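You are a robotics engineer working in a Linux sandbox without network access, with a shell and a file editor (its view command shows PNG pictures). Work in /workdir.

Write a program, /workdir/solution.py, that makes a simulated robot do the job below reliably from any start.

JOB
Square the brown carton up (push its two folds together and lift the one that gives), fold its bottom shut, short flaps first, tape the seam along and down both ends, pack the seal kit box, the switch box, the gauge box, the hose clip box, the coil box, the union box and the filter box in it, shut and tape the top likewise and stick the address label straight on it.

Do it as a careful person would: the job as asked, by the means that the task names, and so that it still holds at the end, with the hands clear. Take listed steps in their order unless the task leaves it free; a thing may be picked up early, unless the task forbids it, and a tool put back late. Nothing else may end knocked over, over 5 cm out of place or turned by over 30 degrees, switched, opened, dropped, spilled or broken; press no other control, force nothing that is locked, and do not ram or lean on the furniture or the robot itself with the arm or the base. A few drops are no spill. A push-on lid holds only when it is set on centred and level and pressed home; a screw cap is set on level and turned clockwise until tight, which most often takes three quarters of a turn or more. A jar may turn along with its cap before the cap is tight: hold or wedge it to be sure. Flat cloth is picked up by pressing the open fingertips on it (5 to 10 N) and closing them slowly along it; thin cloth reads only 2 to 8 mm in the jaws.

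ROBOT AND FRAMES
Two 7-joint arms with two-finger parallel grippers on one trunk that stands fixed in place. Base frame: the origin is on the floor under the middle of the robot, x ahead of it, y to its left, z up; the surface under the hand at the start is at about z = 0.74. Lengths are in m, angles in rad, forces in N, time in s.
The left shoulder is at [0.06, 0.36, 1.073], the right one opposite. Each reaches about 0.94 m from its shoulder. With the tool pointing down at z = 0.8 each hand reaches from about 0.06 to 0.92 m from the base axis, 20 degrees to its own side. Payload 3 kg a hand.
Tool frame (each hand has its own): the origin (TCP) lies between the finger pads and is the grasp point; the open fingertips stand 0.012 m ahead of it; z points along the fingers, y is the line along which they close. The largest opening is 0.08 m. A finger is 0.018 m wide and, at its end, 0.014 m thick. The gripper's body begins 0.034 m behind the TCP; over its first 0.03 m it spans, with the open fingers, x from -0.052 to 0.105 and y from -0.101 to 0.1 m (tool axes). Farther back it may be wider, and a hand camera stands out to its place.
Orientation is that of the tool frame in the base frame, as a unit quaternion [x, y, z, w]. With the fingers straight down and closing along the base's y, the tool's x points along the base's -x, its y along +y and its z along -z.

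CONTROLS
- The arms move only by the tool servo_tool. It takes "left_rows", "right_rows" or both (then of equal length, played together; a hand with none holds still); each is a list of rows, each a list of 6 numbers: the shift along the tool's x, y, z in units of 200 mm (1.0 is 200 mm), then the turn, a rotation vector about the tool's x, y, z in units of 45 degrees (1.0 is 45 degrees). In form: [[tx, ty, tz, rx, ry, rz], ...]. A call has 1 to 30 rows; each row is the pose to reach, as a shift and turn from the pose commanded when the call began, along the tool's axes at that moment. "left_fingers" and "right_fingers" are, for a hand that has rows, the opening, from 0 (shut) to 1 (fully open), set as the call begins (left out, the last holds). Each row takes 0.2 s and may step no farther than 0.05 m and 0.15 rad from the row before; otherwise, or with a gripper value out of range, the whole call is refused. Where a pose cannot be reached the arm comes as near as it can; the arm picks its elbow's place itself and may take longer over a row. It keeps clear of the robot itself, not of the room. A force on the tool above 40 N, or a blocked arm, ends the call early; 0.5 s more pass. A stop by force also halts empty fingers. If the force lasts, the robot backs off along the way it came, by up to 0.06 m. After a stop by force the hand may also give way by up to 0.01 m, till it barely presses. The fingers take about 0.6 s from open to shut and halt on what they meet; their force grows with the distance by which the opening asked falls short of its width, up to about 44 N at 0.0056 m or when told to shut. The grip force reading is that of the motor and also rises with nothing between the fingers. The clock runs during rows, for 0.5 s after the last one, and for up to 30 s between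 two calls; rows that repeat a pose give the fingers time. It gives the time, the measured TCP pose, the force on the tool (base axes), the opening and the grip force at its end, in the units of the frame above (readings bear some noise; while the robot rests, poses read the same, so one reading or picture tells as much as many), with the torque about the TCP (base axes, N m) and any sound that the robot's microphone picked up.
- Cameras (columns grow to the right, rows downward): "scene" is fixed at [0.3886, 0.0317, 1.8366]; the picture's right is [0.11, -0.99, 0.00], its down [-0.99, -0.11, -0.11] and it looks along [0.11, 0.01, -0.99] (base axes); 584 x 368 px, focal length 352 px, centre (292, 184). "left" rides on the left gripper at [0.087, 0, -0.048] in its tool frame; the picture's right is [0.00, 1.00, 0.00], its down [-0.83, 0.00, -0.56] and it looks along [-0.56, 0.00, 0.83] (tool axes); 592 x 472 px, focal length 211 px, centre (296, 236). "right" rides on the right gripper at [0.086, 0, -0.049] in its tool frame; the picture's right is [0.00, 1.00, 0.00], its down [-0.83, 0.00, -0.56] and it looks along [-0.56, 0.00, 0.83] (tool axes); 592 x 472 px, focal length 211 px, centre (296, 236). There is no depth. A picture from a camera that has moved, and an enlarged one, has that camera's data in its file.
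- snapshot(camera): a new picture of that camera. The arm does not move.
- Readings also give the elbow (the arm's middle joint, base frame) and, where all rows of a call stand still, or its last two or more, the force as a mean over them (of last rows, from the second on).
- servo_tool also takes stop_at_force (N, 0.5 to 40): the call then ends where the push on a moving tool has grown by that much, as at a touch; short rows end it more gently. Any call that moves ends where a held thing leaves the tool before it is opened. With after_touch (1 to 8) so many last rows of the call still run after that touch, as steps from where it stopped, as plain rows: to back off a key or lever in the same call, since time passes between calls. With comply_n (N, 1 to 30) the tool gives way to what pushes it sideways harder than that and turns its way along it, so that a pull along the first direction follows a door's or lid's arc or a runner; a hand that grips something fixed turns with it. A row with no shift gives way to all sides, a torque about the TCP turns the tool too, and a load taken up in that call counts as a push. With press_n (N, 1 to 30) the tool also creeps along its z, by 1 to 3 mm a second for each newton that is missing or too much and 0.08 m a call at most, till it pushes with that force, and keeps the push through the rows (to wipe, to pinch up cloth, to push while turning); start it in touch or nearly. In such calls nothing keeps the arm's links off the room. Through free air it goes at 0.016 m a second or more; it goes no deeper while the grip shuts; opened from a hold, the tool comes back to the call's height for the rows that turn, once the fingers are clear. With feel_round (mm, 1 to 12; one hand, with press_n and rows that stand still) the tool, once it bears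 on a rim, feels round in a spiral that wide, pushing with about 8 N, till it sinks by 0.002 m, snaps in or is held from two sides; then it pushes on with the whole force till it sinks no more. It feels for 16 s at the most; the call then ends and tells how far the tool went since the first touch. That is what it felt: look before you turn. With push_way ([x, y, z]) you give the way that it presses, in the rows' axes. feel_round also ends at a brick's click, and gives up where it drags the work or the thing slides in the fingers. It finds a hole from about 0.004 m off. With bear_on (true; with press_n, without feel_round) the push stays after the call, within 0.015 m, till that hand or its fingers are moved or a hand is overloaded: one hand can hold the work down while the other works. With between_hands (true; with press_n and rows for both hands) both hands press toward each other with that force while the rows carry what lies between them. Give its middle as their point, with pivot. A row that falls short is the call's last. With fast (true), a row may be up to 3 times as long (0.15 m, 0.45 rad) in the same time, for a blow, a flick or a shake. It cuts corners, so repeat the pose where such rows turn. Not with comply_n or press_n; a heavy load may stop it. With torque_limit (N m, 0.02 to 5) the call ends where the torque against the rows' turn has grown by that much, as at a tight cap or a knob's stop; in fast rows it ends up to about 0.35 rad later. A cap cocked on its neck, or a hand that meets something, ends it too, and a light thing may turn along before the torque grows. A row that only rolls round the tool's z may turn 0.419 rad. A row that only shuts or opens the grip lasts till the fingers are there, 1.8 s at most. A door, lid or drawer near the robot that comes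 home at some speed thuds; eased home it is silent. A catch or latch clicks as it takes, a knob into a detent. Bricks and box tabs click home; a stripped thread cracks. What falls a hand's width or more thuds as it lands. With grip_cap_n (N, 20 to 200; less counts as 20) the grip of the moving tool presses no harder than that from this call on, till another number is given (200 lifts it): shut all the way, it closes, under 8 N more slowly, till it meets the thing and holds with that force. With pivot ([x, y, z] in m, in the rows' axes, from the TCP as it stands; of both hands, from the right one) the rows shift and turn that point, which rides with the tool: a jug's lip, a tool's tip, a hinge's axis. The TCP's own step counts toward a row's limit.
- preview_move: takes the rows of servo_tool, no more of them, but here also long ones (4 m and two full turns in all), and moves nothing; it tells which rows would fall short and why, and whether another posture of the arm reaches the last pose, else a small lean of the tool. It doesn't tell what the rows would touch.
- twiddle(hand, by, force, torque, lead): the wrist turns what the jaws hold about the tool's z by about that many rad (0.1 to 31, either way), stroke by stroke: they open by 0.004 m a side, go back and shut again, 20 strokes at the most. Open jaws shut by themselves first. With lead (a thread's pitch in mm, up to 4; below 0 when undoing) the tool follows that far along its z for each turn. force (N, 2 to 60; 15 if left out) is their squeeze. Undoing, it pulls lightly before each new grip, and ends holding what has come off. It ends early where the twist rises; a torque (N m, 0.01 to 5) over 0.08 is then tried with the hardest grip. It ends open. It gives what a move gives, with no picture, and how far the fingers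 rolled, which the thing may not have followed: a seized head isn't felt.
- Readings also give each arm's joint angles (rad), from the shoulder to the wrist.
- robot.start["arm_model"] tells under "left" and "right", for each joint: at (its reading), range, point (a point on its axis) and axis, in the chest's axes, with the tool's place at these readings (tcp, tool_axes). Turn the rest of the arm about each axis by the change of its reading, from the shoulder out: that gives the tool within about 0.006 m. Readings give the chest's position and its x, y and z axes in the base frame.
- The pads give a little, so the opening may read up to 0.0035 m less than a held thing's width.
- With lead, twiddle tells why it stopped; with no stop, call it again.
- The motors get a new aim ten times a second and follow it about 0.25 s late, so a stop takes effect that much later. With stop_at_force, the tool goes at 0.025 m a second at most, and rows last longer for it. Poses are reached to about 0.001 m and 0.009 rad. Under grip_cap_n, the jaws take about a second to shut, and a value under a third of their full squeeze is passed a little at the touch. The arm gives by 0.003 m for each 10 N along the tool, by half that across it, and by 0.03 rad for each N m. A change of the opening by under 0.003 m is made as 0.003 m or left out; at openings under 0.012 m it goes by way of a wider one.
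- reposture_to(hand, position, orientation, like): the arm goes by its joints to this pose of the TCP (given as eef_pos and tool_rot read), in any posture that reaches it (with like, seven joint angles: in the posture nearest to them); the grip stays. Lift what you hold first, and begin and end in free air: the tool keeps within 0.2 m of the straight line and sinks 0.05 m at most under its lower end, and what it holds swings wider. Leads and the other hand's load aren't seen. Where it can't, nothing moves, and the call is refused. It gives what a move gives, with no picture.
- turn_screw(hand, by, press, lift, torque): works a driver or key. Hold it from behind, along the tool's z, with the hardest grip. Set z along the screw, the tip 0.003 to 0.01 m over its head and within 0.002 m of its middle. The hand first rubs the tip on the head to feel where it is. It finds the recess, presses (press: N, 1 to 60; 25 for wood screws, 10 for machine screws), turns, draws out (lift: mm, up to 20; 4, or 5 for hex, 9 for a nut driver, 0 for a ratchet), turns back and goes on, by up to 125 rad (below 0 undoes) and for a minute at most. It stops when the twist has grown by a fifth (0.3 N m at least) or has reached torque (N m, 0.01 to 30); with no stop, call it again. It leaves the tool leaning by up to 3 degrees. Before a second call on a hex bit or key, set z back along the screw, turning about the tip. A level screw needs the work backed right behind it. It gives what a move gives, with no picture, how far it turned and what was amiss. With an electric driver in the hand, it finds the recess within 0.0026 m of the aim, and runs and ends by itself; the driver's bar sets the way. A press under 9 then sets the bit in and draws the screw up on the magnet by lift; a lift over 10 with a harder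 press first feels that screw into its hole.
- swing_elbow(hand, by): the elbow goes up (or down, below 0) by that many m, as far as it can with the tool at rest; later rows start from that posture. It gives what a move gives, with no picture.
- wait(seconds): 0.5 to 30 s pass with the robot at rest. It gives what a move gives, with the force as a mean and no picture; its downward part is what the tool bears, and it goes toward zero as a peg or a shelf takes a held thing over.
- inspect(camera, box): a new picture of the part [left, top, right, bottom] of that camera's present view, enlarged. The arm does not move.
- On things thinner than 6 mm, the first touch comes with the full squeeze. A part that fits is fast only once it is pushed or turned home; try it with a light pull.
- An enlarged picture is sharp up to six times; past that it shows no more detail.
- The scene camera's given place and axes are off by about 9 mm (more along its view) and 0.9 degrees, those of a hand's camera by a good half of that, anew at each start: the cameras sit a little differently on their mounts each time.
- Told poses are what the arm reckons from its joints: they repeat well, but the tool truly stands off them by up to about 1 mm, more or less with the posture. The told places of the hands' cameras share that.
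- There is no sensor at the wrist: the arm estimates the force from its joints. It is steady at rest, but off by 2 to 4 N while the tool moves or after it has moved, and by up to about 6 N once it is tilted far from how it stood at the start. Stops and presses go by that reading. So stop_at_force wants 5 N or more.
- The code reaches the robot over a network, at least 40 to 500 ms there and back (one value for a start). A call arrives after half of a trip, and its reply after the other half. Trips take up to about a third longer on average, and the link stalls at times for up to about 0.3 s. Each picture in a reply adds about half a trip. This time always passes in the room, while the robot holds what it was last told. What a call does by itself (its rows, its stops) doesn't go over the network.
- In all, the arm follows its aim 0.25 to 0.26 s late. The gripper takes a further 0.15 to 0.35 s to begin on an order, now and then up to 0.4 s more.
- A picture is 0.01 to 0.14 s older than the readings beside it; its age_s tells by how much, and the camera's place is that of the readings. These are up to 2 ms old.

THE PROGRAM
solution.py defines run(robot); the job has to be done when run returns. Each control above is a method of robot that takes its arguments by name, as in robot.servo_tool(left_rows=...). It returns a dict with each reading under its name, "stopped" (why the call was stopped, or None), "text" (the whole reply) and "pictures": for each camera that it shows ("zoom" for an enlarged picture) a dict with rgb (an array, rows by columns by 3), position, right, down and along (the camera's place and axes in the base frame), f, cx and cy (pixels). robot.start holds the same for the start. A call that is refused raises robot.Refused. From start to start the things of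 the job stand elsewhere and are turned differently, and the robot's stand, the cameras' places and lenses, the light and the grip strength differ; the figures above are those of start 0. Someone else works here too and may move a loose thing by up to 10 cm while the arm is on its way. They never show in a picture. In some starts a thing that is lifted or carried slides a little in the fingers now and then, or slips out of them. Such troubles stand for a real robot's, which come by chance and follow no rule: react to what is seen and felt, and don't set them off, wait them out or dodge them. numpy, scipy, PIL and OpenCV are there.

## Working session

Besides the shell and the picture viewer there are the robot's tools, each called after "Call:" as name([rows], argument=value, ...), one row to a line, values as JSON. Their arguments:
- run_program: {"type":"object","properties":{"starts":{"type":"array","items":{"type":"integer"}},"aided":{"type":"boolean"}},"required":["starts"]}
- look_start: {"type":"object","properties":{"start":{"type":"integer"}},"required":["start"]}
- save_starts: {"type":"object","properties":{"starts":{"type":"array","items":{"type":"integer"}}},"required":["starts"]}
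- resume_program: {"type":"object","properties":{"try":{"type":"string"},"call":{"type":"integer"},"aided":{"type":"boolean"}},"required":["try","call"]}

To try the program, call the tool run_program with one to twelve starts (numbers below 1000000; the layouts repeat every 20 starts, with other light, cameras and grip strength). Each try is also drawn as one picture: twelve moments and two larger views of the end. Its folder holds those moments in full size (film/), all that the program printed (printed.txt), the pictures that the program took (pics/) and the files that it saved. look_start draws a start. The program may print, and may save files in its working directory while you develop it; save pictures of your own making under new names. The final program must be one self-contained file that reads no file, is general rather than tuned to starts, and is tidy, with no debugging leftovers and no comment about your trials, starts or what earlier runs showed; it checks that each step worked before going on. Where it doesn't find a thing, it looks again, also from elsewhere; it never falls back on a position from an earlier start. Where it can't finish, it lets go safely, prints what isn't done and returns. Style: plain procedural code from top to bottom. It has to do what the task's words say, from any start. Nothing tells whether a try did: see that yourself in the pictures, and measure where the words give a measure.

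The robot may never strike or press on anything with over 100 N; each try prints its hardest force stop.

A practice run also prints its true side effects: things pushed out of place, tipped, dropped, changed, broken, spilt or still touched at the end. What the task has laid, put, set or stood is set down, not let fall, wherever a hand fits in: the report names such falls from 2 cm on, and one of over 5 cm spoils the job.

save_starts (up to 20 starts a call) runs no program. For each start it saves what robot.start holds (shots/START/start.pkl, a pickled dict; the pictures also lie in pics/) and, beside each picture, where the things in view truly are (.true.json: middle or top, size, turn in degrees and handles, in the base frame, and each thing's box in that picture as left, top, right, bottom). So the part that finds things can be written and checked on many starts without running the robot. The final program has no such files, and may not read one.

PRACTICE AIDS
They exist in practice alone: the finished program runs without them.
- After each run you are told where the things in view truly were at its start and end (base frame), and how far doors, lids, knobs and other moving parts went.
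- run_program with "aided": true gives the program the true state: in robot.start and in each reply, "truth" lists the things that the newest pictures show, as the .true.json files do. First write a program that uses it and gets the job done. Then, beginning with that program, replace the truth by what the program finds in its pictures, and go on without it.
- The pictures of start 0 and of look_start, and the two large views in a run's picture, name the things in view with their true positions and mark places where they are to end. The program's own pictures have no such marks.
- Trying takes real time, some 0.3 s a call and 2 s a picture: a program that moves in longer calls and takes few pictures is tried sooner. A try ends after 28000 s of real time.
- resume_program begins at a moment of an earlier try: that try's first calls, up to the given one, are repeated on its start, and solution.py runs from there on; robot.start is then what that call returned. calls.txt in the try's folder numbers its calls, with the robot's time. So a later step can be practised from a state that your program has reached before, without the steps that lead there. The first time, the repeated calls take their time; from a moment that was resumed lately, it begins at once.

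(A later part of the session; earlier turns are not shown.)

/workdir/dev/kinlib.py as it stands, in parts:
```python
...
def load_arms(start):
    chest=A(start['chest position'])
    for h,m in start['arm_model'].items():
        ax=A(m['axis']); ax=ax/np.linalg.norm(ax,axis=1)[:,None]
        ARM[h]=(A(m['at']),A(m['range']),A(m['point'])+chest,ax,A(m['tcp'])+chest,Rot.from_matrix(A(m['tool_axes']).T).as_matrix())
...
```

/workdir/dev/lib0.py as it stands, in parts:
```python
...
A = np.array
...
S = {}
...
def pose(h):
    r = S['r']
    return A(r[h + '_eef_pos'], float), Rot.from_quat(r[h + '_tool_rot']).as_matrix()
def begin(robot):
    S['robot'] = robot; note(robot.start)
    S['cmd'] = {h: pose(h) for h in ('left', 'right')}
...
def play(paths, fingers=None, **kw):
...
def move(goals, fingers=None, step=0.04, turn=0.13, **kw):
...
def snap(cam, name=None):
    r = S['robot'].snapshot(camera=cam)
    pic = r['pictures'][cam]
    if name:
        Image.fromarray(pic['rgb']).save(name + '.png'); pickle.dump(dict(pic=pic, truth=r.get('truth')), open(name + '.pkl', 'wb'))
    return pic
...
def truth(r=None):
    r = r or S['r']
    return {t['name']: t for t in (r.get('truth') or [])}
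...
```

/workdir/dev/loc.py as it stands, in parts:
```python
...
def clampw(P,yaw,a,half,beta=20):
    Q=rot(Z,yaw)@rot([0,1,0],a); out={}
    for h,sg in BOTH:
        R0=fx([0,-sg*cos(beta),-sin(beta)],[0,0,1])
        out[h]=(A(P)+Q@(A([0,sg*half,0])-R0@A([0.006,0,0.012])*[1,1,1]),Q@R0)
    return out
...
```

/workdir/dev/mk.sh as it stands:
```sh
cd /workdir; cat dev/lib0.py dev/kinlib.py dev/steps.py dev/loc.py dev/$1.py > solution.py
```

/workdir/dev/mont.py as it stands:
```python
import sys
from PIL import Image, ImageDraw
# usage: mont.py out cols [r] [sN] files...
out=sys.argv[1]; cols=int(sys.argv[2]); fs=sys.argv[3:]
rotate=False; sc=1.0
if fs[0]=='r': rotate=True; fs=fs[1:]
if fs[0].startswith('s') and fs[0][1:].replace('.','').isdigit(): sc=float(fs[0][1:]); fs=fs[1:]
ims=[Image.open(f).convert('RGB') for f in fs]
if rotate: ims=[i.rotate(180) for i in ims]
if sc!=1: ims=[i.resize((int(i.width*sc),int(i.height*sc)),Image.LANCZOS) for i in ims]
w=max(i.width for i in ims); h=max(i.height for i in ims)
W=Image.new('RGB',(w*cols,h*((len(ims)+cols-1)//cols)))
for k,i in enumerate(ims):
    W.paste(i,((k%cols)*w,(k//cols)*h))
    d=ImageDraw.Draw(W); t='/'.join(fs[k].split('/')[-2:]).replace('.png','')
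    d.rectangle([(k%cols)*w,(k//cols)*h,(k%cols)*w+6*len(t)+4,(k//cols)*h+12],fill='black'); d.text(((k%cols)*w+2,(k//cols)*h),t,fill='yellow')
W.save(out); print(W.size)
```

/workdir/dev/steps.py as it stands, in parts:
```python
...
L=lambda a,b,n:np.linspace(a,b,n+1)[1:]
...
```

Call:
resume_program(try="044_start15", call=167, aided=true)

```text
start 15: the program ran to its end; ended at 430 s after 18 calls; force stops 0; side effects: spares carton is still touched; spares carton back is still touched; picture: runs/045_start15/film.png
truly, at the start (base frame, m): brown carton middle [0.56, -0.115, 0.742], turned -90.0 degrees; seal kit box middle [0.443, 0.269, 0.752], turned -68.0 degrees; brown carton inside top [0.515, -0.115, 0.828], turned -90.0 degrees; switch box middle [0.666, 0.285, 0.754], turned -169.0 degrees; gauge box middle [0.53, 0.206, 0.758], turned 104.0 degrees; hose clip box middle [0.724, 0.108, 0.755], turned -52.0 degrees; coil box middle [0.743, 0.205, 0.76], turned 144.0 degrees; union box middle [0.534, 0.112, 0.753], turned -128.0 degrees; filter box middle [0.737, 0.017, 0.759], turned 18.0 degrees; address label middle [0.79, -0.4, 0.815], turned -90.0 degrees; brown carton back wall middle [0.56, -0.285, 0.752], turned to 178.0 degrees (shut 90.0, open 0.0); brown carton back bottom flap middle [0.466, -0.285, 0.752], turned to 0.0 degrees (shut 90.0, open 0.0); brown carton back top flap middle [0.654, -0.285, 0.752], turned to 0.0 degrees (shut 90.0, open 0.0); brown carton front bottom flap middle [0.466, -0.115, 0.742], turned to 0.0 degrees (shut 90.0, open 0.0); brown carton left wall middle [0.56, -0.08, 0.749], turned to 2.0 degrees (shut 90.0, open 0.0); brown carton left bottom flap middle [0.47, -0.08, 0.749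], turned to 0.0 degrees (shut 90.0, open 0.0)
truly, at the end (base frame, m): brown carton middle [0.497, -0.248, 0.876], turned -1.0 degrees; seal kit box middle [0.443, 0.269, 0.752], turned -68.0 degrees; brown carton inside top [0.499, -0.161, 0.921], turned -1.0 degrees; switch box middle [0.666, 0.285, 0.754], turned -169.0 degrees; gauge box middle [0.53, 0.206, 0.758], turned 104.0 degrees; hose clip box middle [0.724, 0.108, 0.755], turned -52.0 degrees; coil box middle [0.743, 0.205, 0.76], turned 144.0 degrees; union box middle [0.534, 0.112, 0.753], turned -128.0 degrees; filter box middle [0.737, 0.017, 0.759], turned 18.0 degrees; address label middle [0.79, -0.4, 0.815], turned -90.0 degrees; brown carton front bottom flap middle [0.498, -0.204, 0.927], turned to 90.2 degrees (shut 90.0, open 0.0); brown carton back bottom flap middle [0.506, -0.117, 0.927], turned to 90.1 degrees (shut 90.0, open 0.0); brown carton back wall middle [0.507, -0.074, 0.876], turned to 92.2 degrees (shut 90.0, open 0.0); brown carton left bottom flap middle [0.423, -0.16, 0.923], turned to 89.9 degrees (shut 90.0, open 0.0); brown carton right bottom flap middle [0.581, -0.161, 0.923], turned to 89.9 degrees (shut 90.0, open 0.0); brown carton left wall middle [0.38, -0.158, 0.876], turned to 87.8 degrees (shut 90.0, open 0.0)
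truly, parts that move: brown carton back wall turns from 90 (shut) to 0 (open) degrees: 178 at the start, 92.2 to 178 on the way, 92.2 at the end; brown carton back bottom flap turns from 90 (shut) to 0 (open) degrees: 0 at the start, 0 to 90.1 on the way, 90.1 at the end; brown carton back top flap turns from 90 (shut) to 0 (open) degrees: 0 at the start, 0 to 1.2 on the way, 0.3 at the end; brown carton front bottom flap turns from 90 (shut) to 0 (open) degrees: 0 at the start, 0 to 90.2 on the way, 90.2 at the end; brown carton left wall turns from 90 (shut) to 0 (open) degrees: 2 at the start, 2 to 87.8 on the way, 87.8 at the end; brown carton left bottom flap turns from 90 (shut) to 0 (open) degrees: 0 at the start, 0 to 89.9 on the way, 89.9 at the end; brown carton right bottom flap turns from 90 (shut) to 0 (open) degrees: 89.9 at the start, 89.9 to 89.9 on the way, 89.9 at the end; brown carton right wall turns from 90 (shut) to 0 (open) degrees: 87.8 at the start, 87.8 to 87.8 on the way, 87.8 at the end
58, -0.021, 2.236, 1.758, 1.0, 0.864] 0.07 0.07 []
5 421.6  [0.4, 1.2, -2.3] [-0.5, 0.8, -1.6] [[-0.2, 0.3, -0.5], [-0.9, -0.2, -0.3]] {'': [0.496, -0.247, 0.876], 'front bottom flap': [0.497, -0.204, 0.927]} [0.595, 0.25, -0.017, 2.246, 1.791, 0.976, 0.77] 0.07 0.07 []
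0 422.4  [1.0, 1.5, -2.5] [-1.0, -0.4, -1.5] [[-0.3, 0.5, -1.0], [-1.5, -0.3, -0.2]] {'': [0.496, -0.247, 0.876], 'front bottom flap': [0.497, -0.204, 0.927]} [0.602, 0.239, -0.012, 2.26, 1.84, 0.942, 0.658] 0.07 0.07 []
-5 423.1  [1.1, 1.9, -1.1] [-1.9, -0.6, -1.0] [[0.1, 0.2, -0.3], [-1.3, 0.3, -0.3]] {'': [0.496, -0.247, 0.876], 'front bottom flap': [0.497, -0.204, 0.927]} [0.606, 0.236, -0.01, 2.264, 1.869, 0.929, 0.559] 0.07 0.07 []
-10 423.9  [1.0, 1.2, -0.9] [-0.8, -1.1, -1.5] [[0.2, 0.7, -0.7], [-1.5, 0.2, -0.5]] {'': [0.496, -0.247, 0.876], 'front bottom flap': [0.497, -0.204, 0.927]} [0.613, 0.229, -0.009, 2.274, 1.913, 0.906, 0.449] 0.07 0.07 []
-15 424.7  [1.0, 0.5, -2.2] [-1.3, -0.6, -1.6] [[-0.3, 0.7, 0.1], [-1.6, 0.0, -0.5]] {'': [0.496, -0.247, 0.876], 'front bottom flap': [0.497, -0.204, 0.927]} [0.618, 0.222, -0.005, 2.285, 1.957, 0.892, 0.34] 0.07 0.07 []
-20 425.5  [0.1, 0.9, -2.1] [-1.3, -0.9, -0.2] [[0.1, 1.0, 0.1], [-1.5, 0.1, -0.6]] {'': [0.496, -0.247, 0.876], 'front bottom flap': [0.497, -0.204, 0.927]} [0.623, 0.216, -0.005, 2.292, 2.0, 0.878, 0.232] 0.07 0.07 []
-25 426.2  [-0.1, 1.0, -1.5] [-1.2, 0.2, -1.0] [[-0.4, 0.9, -0.0], [-1.7, -0.2, -0.6]] {'': [0.496, -0.247, 0.876], 'front bottom flap': [0.497, -0.204, 0.927]} [0.627, 0.213, -0.003, 2.302, 2.049, 0.874, 0.115] 0.07 0.07 []
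-30 427.0  [0.8, 0.1, -1.2] [-2.0, 0.2, -1.6] [[-0.1, 0.3, 0.0], [-1.6, -0.4, 0.2]] {'': [0.496, -0.247, 0.876], 'front bottom flap': [0.497, -0.204, 0.927]} [0.632, 0.213, -0.003, 2.309, 2.1, 0.874, -0.003] 0.07 0.07 []
-35 427.8  [0.1, -1.0, -1.2] [-1.8, -0.3, -1.1] [[-0.5, 0.3, -0.4], [-1.2, 0.1, -0.2]] {'': [0.496, -0.247, 0.876], 'front bottom flap': [0.497, -0.204, 0.927]} [0.635, 0.211, -0.005, 2.318, 2.149, 0.88, -0.117] 0.07 0.07 []
-40 428.6  [-0.2, 0.2, -1.4] [-2.2, -1.3, -0.3] [[-0.2, 0.6, -0.5], [-1.6, 0.2, -0.8]] {'': [0.496, -0.247, 0.876], 'front bottom flap': [0.497, -0.204, 0.927]} [0.639, 0.211, -0.007, 2.325, 2.192, 0.887, -0.232] 0.07 0.07 []
-45 429.5  [0.5, 0.1, -0.7] [-1.8, -0.3, -0.6] [[-0.3, 0.6, 0.2], [-1.2, -0.3, -0.1]] {'': [0.497, -0.248, 0.876], 'front bottom flap': [0.498, -0.204, 0.927]} [0.642, 0.209, -0.009, 2.334, 2.234, 0.897, -0.346] 0.07 0.07 []
```

```bash
cd /workdir; cut -c1-330 runs/045_start15/printed.txt | grep -v "^\(left\|right\|chest\)" | head -40
```

```text
40 415.8  [0.5, 12.1, -2.8] [-0.9, -10.8, -1.6] [[1.7, 4.7, -0.5], [-0.4, -5.1, -0.2]] {'': [0.457, -0.247, 0.966], 'front bottom flap': [0.453, -0.204, 1.016]} [0.541, 0.33, -0.045, 2.166, 1.625, 1.21, 1.401] 0.07 0.07 []
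35 416.7  [0.6, 11.2, -2.8] [-0.7, -10.0, -1.5] [[1.5, 5.0, -1.3], [-0.2, -4.8, -0.3]] {'': [0.458, -0.247, 0.963], 'front bottom flap': [0.449, -0.203, 1.012]} [0.548, 0.316, -0.042, 2.182, 1.644, 1.173, 1.309] 0.07 0.07 []
30 417.5  [-0.6, 11.6, -3.3] [0.4, -10.9, -1.5] [[1.9, 5.2, -0.5], [-0.7, -4.6, -0.4]] {'': [0.458, -0.247, 0.96], 'front bottom flap': [0.445, -0.203, 1.008]} [0.555, 0.3, -0.038, 2.197, 1.665, 1.138, 1.222] 0.07 0.07 []
25 418.2  [-0.4, 1.8, -3.5] [-0.7, -2.1, -1.0] [[-0.3, -0.1, -0.9], [-0.8, 0.6, -1.0]] {'': [0.496, -0.247, 0.876], 'front bottom flap': [0.497, -0.204, 0.927]} [0.569, 0.291, -0.031, 2.201, 1.681, 1.098, 1.14] 0.07 0.07 []
t: 418.2
20 419.0  [0.2, 1.5, -3.1] [-2.4, -1.4, -1.5] [[0.4, 0.7, -0.7], [-1.2, 0.0, -0.8]] {'': [0.496, -0.247, 0.876], 'front bottom flap': [0.497, -0.204, 0.927]} [0.576, 0.279, -0.03, 2.211, 1.698, 1.065, 1.058] 0.07 0.07 []
t: 419.0
15 419.8  [0.1, 0.8, -4.3] [-0.9, 0.2, -2.1] [[0.5, 0.8, -0.7], [-1.2, -0.4, -0.2]] {'': [0.496, -0.247, 0.876], 'front bottom flap': [0.497, -0.204, 0.927]} [0.581, 0.269, -0.026, 2.224, 1.726, 1.035, 0.965] 0.07 0.07 []
t: 419.8
10 420.8  [-0.4, 1.4, -3.2] [-1.4, -0.4, -1.2] [[0.4, 0.6, -0.8], [-1.1, -0.4, -0.4]] {'': [0.496, -0.247, 0.876], 'front bottom flap': [0.497, -0.204, 0.927]} [0.588, 0.258, -0.021, 2.236, 1.758, 1.0, 0.864] 0.07 0.07 []
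5 421.6  [0.4, 1.2, -2.3] [-0.5, 0.8, -1.6] [[-0.2, 0.3, -0.5], [-0.9, -0.2, -0.3]] {'': [0.496, -0.247, 0.876], 'front bottom flap': [0.497, -0.204, 0.927]} [0.595, 0.25, -0.017, 2.246, 1.791, 0.976, 0.77] 0.07 0.07 []
0 422.4  [1.0, 1.5, -2.5] [-1.0, -0.4, -1.5] [[-0.3, 0.5, -1.0], [-1.5, -0.3, -0.2]] {'': [0.496, -0.247, 0.876], 'front bottom flap': [0.497, -0.204, 0.927]} [0.602, 0.239, -0.012, 2.26, 1.84, 0.942, 0.658] 0.07 0.07 []
-5 423.1  [1.1, 1.9, -1.1] [-1.9, -0.6, -1.0] [[0.1, 0.2, -0.3], [-1.3, 0.3, -0.3]] {'': [0.496, -0.247, 0.876], 'front bottom flap': [0.497, -0.204, 0.927]} [0.606, 0.236, -0.01, 2.264, 1.869, 0.929, 0.559] 0.07 0.07 []
-10 423.9  [1.0, 1.2, -0.9] [-0.8, -1.1, -1.5] [[0.2, 0.7, -0.7], [-1.5, 0.2, -0.5]] {'': [0.496, -0.247, 0.876], 'front bottom flap': [0.497, -0.204, 0.927]} [0.613, 0.229, -0.009, 2.274, 1.913, 0.906, 0.449] 0.07 0.07 []
-15 424.7  [1.0, 0.5, -2.2] [-1.3, -0.6, -1.6] [[-0.3, 0.7, 0.1], [-1.6, 0.0, -0.5]] {'': [0.496, -0.247, 0.876], 'front bottom flap': [0.497, -0.204, 0.927]} [0.618, 0.222, -0.005, 2.285, 1.957, 0.892, 0.34] 0.07 0.07 []
-20 425.5  [0.1, 0.9, -2.1] [-1.3, -0.9, -0.2] [[0.1, 1.0, 0.1], [-1.5, 0.1, -0.6]] {'': [0.496, -0.247, 0.876], 'front bottom flap': [0.497, -0.204, 0.927]} [0.623, 0.216, -0.005, 2.292, 2.0, 0.878, 0.232] 0.07 0.07 []
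-25 426.2  [-0.1, 1.0, -1.5] [-1.2, 0.2, -1.0] [[-0.4, 0.9, -0.0], [-1.7, -0.2, -0.6]] {'': [0.496, -0.247, 0.876], 'front bottom flap': [0.497, -0.204, 0.927]} [0.627, 0.213, -0.003, 2.302, 2.049, 0.874, 0.115] 0.07 0.07 []
-30 427.0  [0.8, 0.1, -1.2] [-2.0, 0.2, -1.6] [[-0.1, 0.3, 0.0], [-1.6, -0.4, 0.2]] {'': [0.496, -0.247, 0.876], 'front bottom flap': [0.497, -0.204, 0.927]} [0.632, 0.213, -0.003, 2.309, 2.1, 0.874, -0.003] 0.07 0.07 []
-35 427.8  [0.1, -1.0, -1.2] [-1.8, -0.3, -1.1] [[-0.5, 0.3, -0.4], [-1.2, 0.1, -0.2]] {'': [0.496, -0.247, 0.876], 'front bottom flap': [0.497, -0.204, 0.927]} [0.635, 0.211, -0.005, 2.318, 2.149, 0.88, -0.117] 0.07 0.07 []
-40 428.6  [-0.2, 0.2, -1.4] [-2.2, -1.3, -0.3] [[-0.2, 0.6, -0.5], [-1.6, 0.2, -0.8]] {'': [0.496, -0.247, 0.876], 'front bottom flap': [0.497, -0.204, 0.927]} [0.639, 0.211, -0.007, 2.325, 2.192, 0.887, -0.232] 0.07 0.07 []
-45 429.5  [0.5, 0.1, -0.7] [-1.8, -0.3, -0.6] [[-0.3, 0.6, 0.2], [-1.2, -0.3, -0.1]] {'': [0.497, -0.248, 0.876], 'front bottom flap': [0.498, -0.204, 0.927]} [0.642, 0.209, -0.009, 2.334, 2.234, 0.897, -0.346] 0.07 0.07 []
```

```bash
cd /workdir; cat > dev/p15.py <<'E'
def st(tag):
    T=truth(); r=S['r']
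    e=[np.round((pose(h)[0]-S['cmd'][h][0])*1000,1).tolist() for h in('left','right')]
    print(tag,r['t'],r['stopped'] or '',r['left_ft_force'],r['right_ft_force'],r['left_wrist_torque'],r['right_wrist_torque'],e,{n[13:]:v.get('centre') for n,v in T.items() if n in('brown carton','brown carton front bottom flap')},[v for k, v in r.items() if 'sound' in k])
def run(robot):
    begin(robot); load_arms(robot.start)
    P1=A([0.49,-0.16,0.9685]); tight=0.0848
    S['cmd']=clampw(P1,0,45,tight)
    def run_(ps): play({h:[p[h] for p in ps] for h in('left','right')})
    snap('left','l0'); snap('right','r0')
    for a in (40,35,32,30,29,28,27,26,25,24,23,22):
        run_([clampw(P1,0,a,tight)]); st(a)
    print(S['r']['text'])
E
sh dev/mk.sh p15
```

```text
(no output)
```

Call:
resume_program(try="044_start15", call=167, aided=true)

```text
start 15: the program ran to its end; ended at 425 s after 14 calls; force stops 0; side effects: none; picture: runs/046_start15/film.png
truly, at the start (base frame, m): brown carton middle [0.56, -0.115, 0.742], turned -90.0 degrees; seal kit box middle [0.443, 0.269, 0.752], turned -68.0 degrees; brown carton inside top [0.515, -0.115, 0.828], turned -90.0 degrees; switch box middle [0.666, 0.285, 0.754], turned -169.0 degrees; gauge box middle [0.53, 0.206, 0.758], turned 104.0 degrees; hose clip box middle [0.724, 0.108, 0.755], turned -52.0 degrees; coil box middle [0.743, 0.205, 0.76], turned 144.0 degrees; union box middle [0.534, 0.112, 0.753], turned -128.0 degrees; filter box middle [0.737, 0.017, 0.759], turned 18.0 degrees; address label middle [0.79, -0.4, 0.815], turned -90.0 degrees; brown carton back wall middle [0.56, -0.285, 0.752], turned to 178.0 degrees (shut 90.0, open 0.0); brown carton back bottom flap middle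 [0.466, -0.285, 0.752], turned to 0.0 degrees (shut 90.0, open 0.0); brown carton back top flap middle [0.654, -0.285, 0.752], turned to 0.0 degrees (shut 90.0, open 0.0); brown carton front bottom flap middle [0.466, -0.115, 0.742], turned to 0.0 degrees (shut 90.0, open 0.0); brown carton left wall middle [0.56, -0.08, 0.749], turned to 2.0 degrees (shut 90.0, open 0.0); brown carton left bottom flap middle [0.47, -0.08, 0.749], turned to 0.0 degrees (shut 90.0, open 0.0)
truly, at the end (base frame, m): brown carton middle [0.493, -0.247, 0.876], turned 0.0 degrees; seal kit box middle [0.443, 0.269, 0.752], turned -68.0 degrees; brown carton inside top [0.493, -0.16, 0.921], turned 0.0 degrees; switch box middle [0.666, 0.285, 0.754], turned -169.0 degrees; gauge box middle [0.53, 0.206, 0.758], turned 104.0 degrees; hose clip box middle [0.724, 0.108, 0.755], turned -52.0 degrees; coil box middle [0.743, 0.205, 0.76], turned 144.0 degrees; filter box middle [0.737, 0.017, 0.759], turned 18.0 degrees; address label middle [0.79, -0.4, 0.815], turned -90.0 degrees; brown carton front bottom flap middle [0.493, -0.204, 0.927], turned to 90.2 degrees (shut 90.0, open 0.0); brown carton back bottom flap middle [0.5, -0.117, 0.927], turned to 90.0 degrees (shut 90.0, open 0.0); brown carton back wall middle [0.5, -0.074, 0.876], turned to 92.2 degrees (shut 90.0, open 0.0); brown carton left bottom flap middle [0.418, -0.162, 0.923], turned to 89.9 degrees (shut 90.0, open 0.0); brown carton right bottom flap middle [0.575, -0.159, 0.923], turned to 89.9 degrees (shut 90.0, open 0.0); brown carton left wall middle [0.375, -0.16, 0.876], turned to 87.8 degrees (shut 90.0, open 0.0); brown carton back top flap middle [0.5, -0.074, 0.783], turned to 0.3 degrees (shut 90.0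, open 0.0)
truly, parts that move: brown carton back wall turns from 90 (shut) to 0 (open) degrees: 178 at the start, 92.2 to 178 on the way, 92.2 at the end; brown carton back bottom flap turns from 90 (shut) to 0 (open) degrees: 0 at the start, 0 to 90.1 on the way, 90 at the end; brown carton back top flap turns from 90 (shut) to 0 (open) degrees: 0 at the start, 0 to 0.3 on the way, 0.3 at the end; brown carton front bottom flap turns from 90 (shut) to 0 (open) degrees: 0 at the start, 0 to 90.2 on the way, 90.2 at the end; brown carton left wall turns from 90 (shut) to 0 (open) degrees: 2 at the start, 2 to 87.8 on the way, 87.8 at the end; brown carton left bottom flap turns from 90 (shut) to 0 (open) degrees: 0 at the start, 0 to 89.9 on the way, 89.9 at the end; brown carton front top flap turns from 90 (shut) to 0 (open) degrees: 0.9 at the start, 0.9 to 1.1 on the way, 1.1 at the end; brown carton right wall turns from 90 (shut) to 0 (open) degrees: 87.8 at the start, 87.8 to 87.8 on the way, 87.8 at the end
0.203, 1.009]} []
29 419.5  [-0.2, 11.5, -4.0] [-0.4, -8.7, -0.8] [-0.29, 0.08, -0.26] [0.0, 0.09, -0.15] [[2.2, 5.0, -1.1], [0.2, -5.2, -0.7]] {'': [0.459, -0.249, 0.959], 'front bottom flap': [0.443, -0.203, 1.005]} []
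28 420.3  [0.5, 11.8, -3.5] [-0.7, -10.3, -0.9] [-0.25, 0.1, -0.33] [0.13, 0.11, -0.19] [[2.0, 5.6, -0.9], [-0.5, -4.2, -0.5]] {'': [0.459, -0.248, 0.959], 'front bottom flap': [0.443, -0.202, 1.005]} []
27 421.1  [1.1, 2.5, -2.6] [0.1, -1.7, -1.7] [-0.18, 0.0, -0.16] [0.41, 0.2, -0.11] [[0.2, -0.5, -0.0], [-1.1, 0.0, -0.2]] {'': [0.493, -0.247, 0.876], 'front bottom flap': [0.493, -0.204, 0.927]} []
26 421.9  [1.0, 1.9, -2.8] [0.6, -0.9, -1.5] [-0.14, -0.04, -0.09] [0.28, 0.27, -0.1] [[0.8, -0.1, -0.6], [-1.2, -0.3, -0.2]] {'': [0.493, -0.247, 0.876], 'front bottom flap': [0.493, -0.204, 0.927]} []
25 422.6  [2.1, 2.0, -2.1] [0.0, -1.5, -1.8] [-0.04, 0.01, -0.28] [0.28, 0.2, -0.14] [[0.5, -0.0, -0.5], [-1.2, -0.5, -0.4]] {'': [0.493, -0.247, 0.876], 'front bottom flap': [0.493, -0.204, 0.927]} []
24 423.4  [1.7, 2.0, -1.9] [-0.8, -0.8, -0.7] [-0.02, -0.06, -0.21] [0.07, 0.11, -0.22] [[0.4, -0.0, -0.4], [-1.2, -0.4, -0.3]] {'': [0.493, -0.247, 0.876], 'front bottom flap': [0.493, -0.204, 0.927]} []
23 424.2  [1.4, 2.7, -2.3] [-0.8, -1.0, -0.4] [-0.12, 0.0, -0.07] [0.08, 0.14, -0.24] [[-0.1, 0.1, -0.1], [-1.5, -0.2, -0.1]] {'': [0.493, -0.247, 0.876], 'front bottom flap': [0.493, -0.204, 0.927]} []
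22 424.9  [1.4, 2.7, -1.8] [-1.0, -0.4, -1.6] [-0.11, 0.04, -0.12] [0.29, 0.18, -0.2] [[0.1, 0.5, -0.2], [-1.4, -0.5, -0.2]] {'': [0.493, -0.247, 0.876], 'front bottom flap': [0.493, -0.204, 0.927]} []
t: 424.9
left_eef_pos: [0.4895, -0.0614, 0.9669]
left_tool_rot: [0.646, -0.493, 0.288, 0.507]
left_ft_force: [1.4, 2.7, -1.8]
left_wrist_torque: [-0.11, 0.04, -0.12]
left_gripper_width: 0.07
left_grasp_force: 0.1
left_joint angles: [0.572, 0.283, -0.03, 2.211, 1.7, 1.072, 1.087]
left_elbow: [0.2019, 0.2708, 1.3542]
right_eef_pos: [0.488, -0.2586, 0.9669]
right_tool_rot: [0.645, 0.491, 0.288, -0.51]
right_ft_force: [-1.0, -0.4, -1.6]
right_wrist_torque: [0.29, 0.18, -0.2]
right_gripper_width: 0.07
right_grasp_force: 0.1
right_joint angles: [0.136, 0.155, -0.328, 2.395, 1.155, 1.518, 0.956]
right_elbow: [0.188, -0.369, 1.3731]
left joints allow a turn about the tool's z of: [4.712, -0.873]
right joints allow a turn about the tool's z of: [1.047, -4.538]
chest position: [0.0, 0.0, 1.073]
chest axes: [[1.0, 0.0, 0.0], [0.0, 1.0, 0.0], [0.0, 0.0, 1.0]]
```

```bash
cd /workdir; head -12 runs/046_start15/printed.txt; python3 dev/mont.py /tmp/m.png 2 runs/046_start15/l0.png runs/046_start15/r0.png
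```

```text
40 416.3  [1.3, 12.0, -3.0] [-0.1, -9.4, -2.4] [-0.17, 0.08, -0.15] [0.33, 0.16, -0.24] [[1.8, 4.8, -0.8], [-0.2, -4.8, -0.3]] {'': [0.458, -0.247, 0.966], 'front bottom flap': [0.453, -0.204, 1.016]} []
35 417.2  [1.1, 12.2, -3.6] [-0.5, -10.0, -2.0] [-0.27, -0.09, -0.25] [0.34, 0.17, -0.01] [[1.4, 5.0, -0.9], [-0.2, -4.6, -0.3]] {'': [0.458, -0.247, 0.963], 'front bottom flap': [0.449, -0.203, 1.013]} []
32 418.0  [0.4, 11.4, -2.8] [0.1, -9.3, -1.9] [-0.24, 0.07, -0.2] [0.13, 0.16, -0.03] [[1.8, 4.9, -1.0], [-0.4, -4.6, -0.6]] {'': [0.458, -0.247, 0.961], 'front bottom flap': [0.447, -0.203, 1.01]} []
30 418.8  [0.4, 11.5, -3.4] [0.3, -8.5, -1.5] [-0.28, 0.14, -0.22] [0.12, 0.19, -0.02] [[2.3, 5.0, -0.8], [-0.6, -4.5, -0.6]] {'': [0.458, -0.247, 0.96], 'front bottom flap': [0.445, -0.203, 1.009]} []
29 419.5  [-0.2, 11.5, -4.0] [-0.4, -8.7, -0.8] [-0.29, 0.08, -0.26] [0.0, 0.09, -0.15] [[2.2, 5.0, -1.1], [0.2, -5.2, -0.7]] {'': [0.459, -0.249, 0.959], 'front bottom flap': [0.443, -0.203, 1.005]} []
28 420.3  [0.5, 11.8, -3.5] [-0.7, -10.3, -0.9] [-0.25, 0.1, -0.33] [0.13, 0.11, -0.19] [[2.0, 5.6, -0.9], [-0.5, -4.2, -0.5]] {'': [0.459, -0.248, 0.959], 'front bottom flap': [0.443, -0.202, 1.005]} []
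27 421.1  [1.1, 2.5, -2.6] [0.1, -1.7, -1.7] [-0.18, 0.0, -0.16] [0.41, 0.2, -0.11] [[0.2, -0.5, -0.0], [-1.1, 0.0, -0.2]] {'': [0.493, -0.247, 0.876], 'front bottom flap': [0.493, -0.204, 0.927]} []
26 421.9  [1.0, 1.9, -2.8] [0.6, -0.9, -1.5] [-0.14, -0.04, -0.09] [0.28, 0.27, -0.1] [[0.8, -0.1, -0.6], [-1.2, -0.3, -0.2]] {'': [0.493, -0.247, 0.876], 'front bottom flap': [0.493, -0.204, 0.927]} []
25 422.6  [2.1, 2.0, -2.1] [0.0, -1.5, -1.8] [-0.04, 0.01, -0.28] [0.28, 0.2, -0.14] [[0.5, -0.0, -0.5], [-1.2, -0.5, -0.4]] {'': [0.493, -0.247, 0.876], 'front bottom flap': [0.493, -0.204, 0.927]} []
24 423.4  [1.7, 2.0, -1.9] [-0.8, -0.8, -0.7] [-0.02, -0.06, -0.21] [0.07, 0.11, -0.22] [[0.4, -0.0, -0.4], [-1.2, -0.4, -0.3]] {'': [0.493, -0.247, 0.876], 'front bottom flap': [0.493, -0.204, 0.927]} []
23 424.2  [1.4, 2.7, -2.3] [-0.8, -1.0, -0.4] [-0.12, 0.0, -0.07] [0.08, 0.14, -0.24] [[-0.1, 0.1, -0.1], [-1.5, -0.2, -0.1]] {'': [0.493, -0.247, 0.876], 'front bottom flap': [0.493, -0.204, 0.927]} []
22 424.9  [1.4, 2.7, -1.8] [-1.0, -0.4, -1.6] [-0.11, 0.04, -0.12] [0.29, 0.18, -0.2] [[0.1, 0.5, -0.2], [-1.4, -0.5, -0.2]] {'': [0.493, -0.247, 0.876], 'front bottom flap': [0.493, -0.204, 0.927]} []
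(1184, 472)
```

View /tmp/m.png

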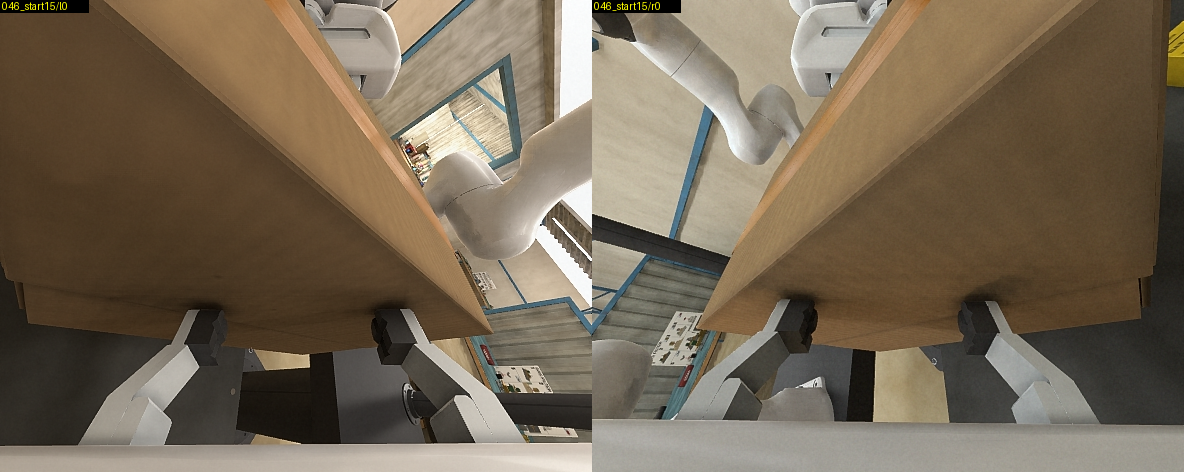

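```bash
cd /workdir; cat > dev/p15.py <<'E'
def st(tag):
    T=truth(); r=S['r']
    e=[np.round((pose(h)[0]-S['cmd'][h][0])*1000,1).tolist() for h in('left','right')]
    print(tag,r['t'],r['stopped'] or '',r['left_ft_force'],r['right_ft_force'],e,{n[13:]:v.get('centre') for n,v in T.items() if n in('brown carton','brown carton front bottom flap')},[v for k, v in r.items() if 'sound' in k])
def run(robot):
    begin(robot); load_arms(robot.start)
    P1=A([0.49,-0.16,0.9685]); tight=0.0848
    S['cmd']=clampw(P1,0,45,tight)
    def run_(ps): play({h:[p[h] for p in ps] for h in('left','right')})
    for d in (0.04,0,0.04,0):
        move(clampw(P1+[d,0,d],0,45,tight),step=0.01); st(d)
    for a in (55,65,70,55,45):
        run_([clampw(P1,0,a,tight)]); st(a)
    tight-=0.004
    for a in (45,35,30,25,20,10,0,-15,-30,-45):
        run_([clampw(P1,0,a,tight)]); st(a)
E
sh dev/mk.sh p15
```

```text
(no output)
```

Call:
resume_program(try="044_start15", call=167, aided=true)

```text
start 15: the program ran to its end; ended at 436 s after 19 calls; force stops 0; side effects: spares carton back is still touched; spares carton front bottom is still touched; picture: runs/047_start15/film.png
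truly, at the start (base frame, m): brown carton middle [0.56, -0.115, 0.742], turned -90.0 degrees; seal kit box middle [0.443, 0.269, 0.752], turned -68.0 degrees; brown carton inside top [0.515, -0.115, 0.828], turned -90.0 degrees; switch box middle [0.666, 0.285, 0.754], turned -169.0 degrees; gauge box middle [0.53, 0.206, 0.758], turned 104.0 degrees; hose clip box middle [0.724, 0.108, 0.755], turned -52.0 degrees; coil box middle [0.743, 0.205, 0.76], turned 144.0 degrees; union box middle [0.534, 0.112, 0.753], turned -128.0 degrees; filter box middle [0.737, 0.017, 0.759], turned 18.0 degrees; address label middle [0.79, -0.4, 0.815], turned -90.0 degrees; brown carton back wall middle [0.56, -0.285, 0.752], turned to 178.0 degrees (shut 90.0, open 0.0); brown carton back bottom flap middle [0.466, -0.285, 0.752], turned to 0.0 degrees (shut 90.0, open 0.0); brown carton back top flap middle [0.654, -0.285, 0.752], turned to 0.0 degrees (shut 90.0, open 0.0); brown carton front bottom flap middle [0.466, -0.115, 0.742], turned to 0.0 degrees (shut 90.0, open 0.0); brown carton left wall middle [0.56, -0.08, 0.749], turned to 2.0 degrees (shut 90.0, open 0.0); brown carton left bottom flap middle [0.47, -0.08, 0.749], turned to 0.0 degrees (shut 90.0, open 0.0)
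truly, at the end (base frame, m): brown carton middle [0.495, -0.25, 0.876], turned 0.0 degrees; seal kit box middle [0.443, 0.269, 0.752], turned -68.0 degrees; brown carton inside top [0.494, -0.163, 0.921], turned 0.0 degrees; switch box middle [0.666, 0.285, 0.754], turned -169.0 degrees; gauge box middle [0.53, 0.206, 0.758], turned 104.0 degrees; hose clip box middle [0.724, 0.108, 0.755], turned -52.0 degrees; coil box middle [0.743, 0.205, 0.76], turned 144.0 degrees; union box middle [0.534, 0.112, 0.753], turned -128.0 degrees; filter box middle [0.737, 0.017, 0.759], turned 18.0 degrees; address label middle [0.79, -0.4, 0.815], turned -90.0 degrees; brown carton front bottom flap middle [0.494, -0.207, 0.927], turned to 90.2 degrees (shut 90.0, open 0.0); brown carton back bottom flap middle [0.5, -0.12, 0.927], turned to 90.0 degrees (shut 90.0, open 0.0); brown carton back wall middle [0.499, -0.077, 0.876], turned to 92.1 degrees (shut 90.0, open 0.0); brown carton left bottom flap middle [0.418, -0.165, 0.923], turned to 89.9 degrees (shut 90.0, open 0.0); brown carton left wall middle [0.375, -0.164, 0.876], turned to 87.9 degrees (shut 90.0, open 0.0); brown carton right wall middle [0.619, -0.162, 0.876], turned to 87.9 degrees (shut 90.0, open 0.0)
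truly, parts that move: brown carton back wall turns from 90 (shut) to 0 (open) degrees: 178 at the start, 92.1 to 178 on the way, 92.1 at the end; brown carton back bottom flap turns from 90 (shut) to 0 (open) degrees: 0 at the start, 0 to 90.1 on the way, 90 at the end; brown carton back top flap turns from 90 (shut) to 0 (open) degrees: 0 at the start, 0 to 0.5 on the way, 0.5 at the end; brown carton front bottom flap turns from 90 (shut) to 0 (open) degrees: 0 at the start, 0 to 90.2 on the way, 90.2 at the end; brown carton left wall turns from 90 (shut) to 0 (open) degrees: 2 at the start, 2 to 87.9 on the way, 87.9 at the end; brown carton left bottom flap turns from 90 (shut) to 0 (open) degrees: 0 at the start, 0 to 89.9 on the way, 89.9 at the end; brown carton front top flap turns from 90 (shut) to 0 (open) degrees: 0.9 at the start, 0.7 to 1 on the way, 0.7 at the end; brown carton right wall turns from 90 (shut) to 0 (open) degrees: 87.8 at the start, 87.7 to 87.9 on the way, 87.9 at the end
 [0.458, -0.247, 0.969], 'front bottom flap': [0.458, -0.203, 1.019]} []
55 423.1  [1.2, 11.8, -2.3] [-0.8, -10.2, -1.8] [[1.8, 5.0, -1.0], [-0.4, -4.7, -0.5]] {'': [0.458, -0.247, 0.974], 'front bottom flap': [0.466, -0.203, 1.024]} []
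65 424.2  [1.0, 11.1, -2.7] [-1.2, -10.3, -1.8] [[1.8, 5.0, -1.1], [-0.1, -4.7, -1.1]] {'': [0.459, -0.247, 0.979], 'front bottom flap': [0.477, -0.204, 1.027]} []
70 424.9  [1.0, 11.4, -2.4] [-0.5, -9.9, -3.2] [[1.9, 4.9, -1.1], [-0.4, -4.8, -0.4]] {'': [0.46, -0.247, 0.982], 'front bottom flap': [0.481, -0.203, 1.028]} []
55 425.9  [0.2, 11.4, -3.7] [0.4, -9.6, -2.6] [[1.8, 5.3, -1.6], [-0.2, -4.4, -1.2]] {'': [0.458, -0.246, 0.973], 'front bottom flap': [0.466, -0.203, 1.023]} []
45 426.9  [-0.3, 9.7, -2.6] [-1.4, -10.2, -3.1] [[1.8, 5.4, -1.1], [-0.3, -4.2, -0.9]] {'': [0.457, -0.246, 0.968], 'front bottom flap': [0.457, -0.203, 1.018]} []
45 427.7  [-0.7, 17.2, -1.6] [-0.9, -17.9, -3.4] [[3.6, 9.0, -0.7], [0.5, -8.3, -0.7]] {'': [0.458, -0.246, 0.968], 'front bottom flap': [0.458, -0.203, 1.019]} []
35 428.7  [-0.2, 18.8, -2.0] [-1.0, -19.3, -1.8] [[3.3, 8.7, -1.0], [1.0, -8.8, -0.5]] {'': [0.459, -0.247, 0.962], 'front bottom flap': [0.45, -0.204, 1.012]} []
30 429.6  [0.4, 17.9, -3.1] [-0.9, -18.0, -2.0] [[3.1, 8.7, -1.6], [0.3, -8.5, -0.9]] {'': [0.459, -0.247, 0.96], 'front bottom flap': [0.446, -0.203, 1.008]} []
25 430.5  [0.8, 1.7, -2.3] [-0.6, -1.3, -0.4] [[0.2, -0.4, -0.2], [-1.2, 0.6, -0.0]] {'': [0.488, -0.25, 0.876], 'front bottom flap': [0.488, -0.207, 0.927]} []
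20 431.3  [1.0, 0.6, -2.5] [-0.7, -0.1, -0.1] [[0.6, 0.6, -0.4], [-1.6, -0.1, -0.5]] {'': [0.488, -0.25, 0.876], 'front bottom flap': [0.488, -0.207, 0.927]} []
10 432.3  [1.1, 1.8, -2.3] [-0.2, -0.6, -1.7] [[0.4, 0.1, -0.3], [-0.7, 0.0, -1.2]] {'': [0.488, -0.25, 0.876], 'front bottom flap': [0.488, -0.207, 0.927]} []
0 433.3  [0.7, 2.3, -2.0] [-0.7, 0.9, -1.8] [[0.3, 0.5, -0.1], [-0.7, -0.1, -0.1]] {'': [0.488, -0.25, 0.876], 'front bottom flap': [0.488, -0.207, 0.927]} []
-15 434.2  [1.1, 2.4, -2.5] [-1.1, -1.4, -0.4] [[0.4, 1.0, -0.7], [-1.1, 0.2, -0.9]] {'': [0.488, -0.25, 0.876], 'front bottom flap': [0.488, -0.207, 0.927]} []
-30 435.2  [-0.7, 2.2, -1.4] [-2.2, -0.3, -1.4] [[-0.1, 0.7, -0.6], [-1.5, -0.2, 0.0]] {'': [0.488, -0.25, 0.876], 'front bottom flap': [0.488, -0.207, 0.927]} []
-45 436.2  [1.1, 2.0, 1.6] [-1.9, -1.5, 7.0] [[0.3, 0.6, 0.2], [-2.0, 0.0, 2.2]] {'': [0.495, -0.25, 0.876], 'front bottom flap': [0.494, -0.207, 0.927]} []
```

```bash
cd /workdir; cat runs/047_start15/printed.txt
```

```text
0.04 416.8  [0.8, 10.5, -2.8] [-1.0, -10.0, -3.9] [[2.1, 4.5, -0.6], [-0.4, -5.3, -0.9]] {'': [0.497, -0.247, 1.008], 'front bottom flap': [0.497, -0.204, 1.059]} []
0 418.6  [-0.2, 12.1, -2.4] [1.5, -10.7, -1.5] [[2.0, 5.0, -1.2], [0.2, -4.7, -0.9]] {'': [0.458, -0.247, 0.969], 'front bottom flap': [0.458, -0.203, 1.019]} []
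0.04 420.3  [0.1, 9.8, -3.4] [-1.6, -9.5, -3.8] [[1.4, 5.3, -0.6], [-0.3, -4.5, -0.4]] {'': [0.497, -0.247, 1.009], 'front bottom flap': [0.497, -0.203, 1.059]} []
0 422.1  [2.0, 13.1, -2.4] [1.1, -10.3, -1.8] [[1.7, 5.0, -1.0], [0.5, -4.5, -0.4]] {'': [0.458, -0.247, 0.969], 'front bottom flap': [0.458, -0.203, 1.019]} []
55 423.1  [1.2, 11.8, -2.3] [-0.8, -10.2, -1.8] [[1.8, 5.0, -1.0], [-0.4, -4.7, -0.5]] {'': [0.458, -0.247, 0.974], 'front bottom flap': [0.466, -0.203, 1.024]} []
65 424.2  [1.0, 11.1, -2.7] [-1.2, -10.3, -1.8] [[1.8, 5.0, -1.1], [-0.1, -4.7, -1.1]] {'': [0.459, -0.247, 0.979], 'front bottom flap': [0.477, -0.204, 1.027]} []
70 424.9  [1.0, 11.4, -2.4] [-0.5, -9.9, -3.2] [[1.9, 4.9, -1.1], [-0.4, -4.8, -0.4]] {'': [0.46, -0.247, 0.982], 'front bottom flap': [0.481, -0.203, 1.028]} []
55 425.9  [0.2, 11.4, -3.7] [0.4, -9.6, -2.6] [[1.8, 5.3, -1.6], [-0.2, -4.4, -1.2]] {'': [0.458, -0.246, 0.973], 'front bottom flap': [0.466, -0.203, 1.023]} []
45 426.9  [-0.3, 9.7, -2.6] [-1.4, -10.2, -3.1] [[1.8, 5.4, -1.1], [-0.3, -4.2, -0.9]] {'': [0.457, -0.246, 0.968], 'front bottom flap': [0.457, -0.203, 1.018]} []
45 427.7  [-0.7, 17.2, -1.6] [-0.9, -17.9, -3.4] [[3.6, 9.0, -0.7], [0.5, -8.3, -0.7]] {'': [0.458, -0.246, 0.968], 'front bottom flap': [0.458, -0.203, 1.019]} []
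35 428.7  [-0.2, 18.8, -2.0] [-1.0, -19.3, -1.8] [[3.3, 8.7, -1.0], [1.0, -8.8, -0.5]] {'': [0.459, -0.247, 0.962], 'front bottom flap': [0.45, -0.204, 1.012]} []
30 429.6  [0.4, 17.9, -3.1] [-0.9, -18.0, -2.0] [[3.1, 8.7, -1.6], [0.3, -8.5, -0.9]] {'': [0.459, -0.247, 0.96], 'front bottom flap': [0.446, -0.203, 1.008]} []
25 430.5  [0.8, 1.7, -2.3] [-0.6, -1.3, -0.4] [[0.2, -0.4, -0.2], [-1.2, 0.6, -0.0]] {'': [0.488, -0.25, 0.876], 'front bottom flap': [0.488, -0.207, 0.927]} []
20 431.3  [1.0, 0.6, -2.5] [-0.7, -0.1, -0.1] [[0.6, 0.6, -0.4], [-1.6, -0.1, -0.5]] {'': [0.488, -0.25, 0.876], 'front bottom flap': [0.488, -0.207, 0.927]} []
10 432.3  [1.1, 1.8, -2.3] [-0.2, -0.6, -1.7] [[0.4, 0.1, -0.3], [-0.7, 0.0, -1.2]] {'': [0.488, -0.25, 0.876], 'front bottom flap': [0.488, -0.207, 0.927]} []
0 433.3  [0.7, 2.3, -2.0] [-0.7, 0.9, -1.8] [[0.3, 0.5, -0.1], [-0.7, -0.1, -0.1]] {'': [0.488, -0.25, 0.876], 'front bottom flap': [0.488, -0.207, 0.927]} []
-15 434.2  [1.1, 2.4, -2.5] [-1.1, -1.4, -0.4] [[0.4, 1.0, -0.7], [-1.1, 0.2, -0.9]] {'': [0.488, -0.25, 0.876], 'front bottom flap': [0.488, -0.207, 0.927]} []
-30 435.2  [-0.7, 2.2, -1.4] [-2.2, -0.3, -1.4] [[-0.1, 0.7, -0.6], [-1.5, -0.2, 0.0]] {'': [0.488, -0.25, 0.876], 'front bottom flap': [0.488, -0.207, 0.927]} []
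-45 436.2  [1.1, 2.0, 1.6] [-1.9, -1.5, 7.0] [[0.3, 0.6, 0.2], [-2.0, 0.0, 2.2]] {'': [0.495, -0.25, 0.876], 'front bottom flap': [0.494, -0.207, 0.927]} []
```

```bash
cd /workdir; cat > dev/p15.py <<'E'
def st(tag):
    T=truth(); r=S['r']
    e=[np.round((pose(h)[0]-S['cmd'][h][0])*1000,1).tolist() for h in('left','right')]
    print(tag,r['t'],r['stopped'] or '',r['left_ft_force'],r['right_ft_force'],e,{n[13:]:v.get('centre') for n,v in T.items() if n in('brown carton','brown carton front bottom flap')},r['right_joint angles'])
def run(robot):
    begin(robot); load_arms(robot.start)
    P1=A([0.49,-0.16,0.9685]); tight=0.0848
    S['cmd']=clampw(P1,0,45,tight)
    def run_(ps): play({h:[p[h] for p in ps] for h in('left','right')})
    run_([clampw(P1,0,45,tight,b) for b in L(20,8,4)]); st('b')
    for a in (45,35,30,25,20,10,0,-15,-30,-45):
        run_([clampw(P1,0,a,tight,8)]); st(a)
E
sh dev/mk.sh p15
```

```text
(no output)
```

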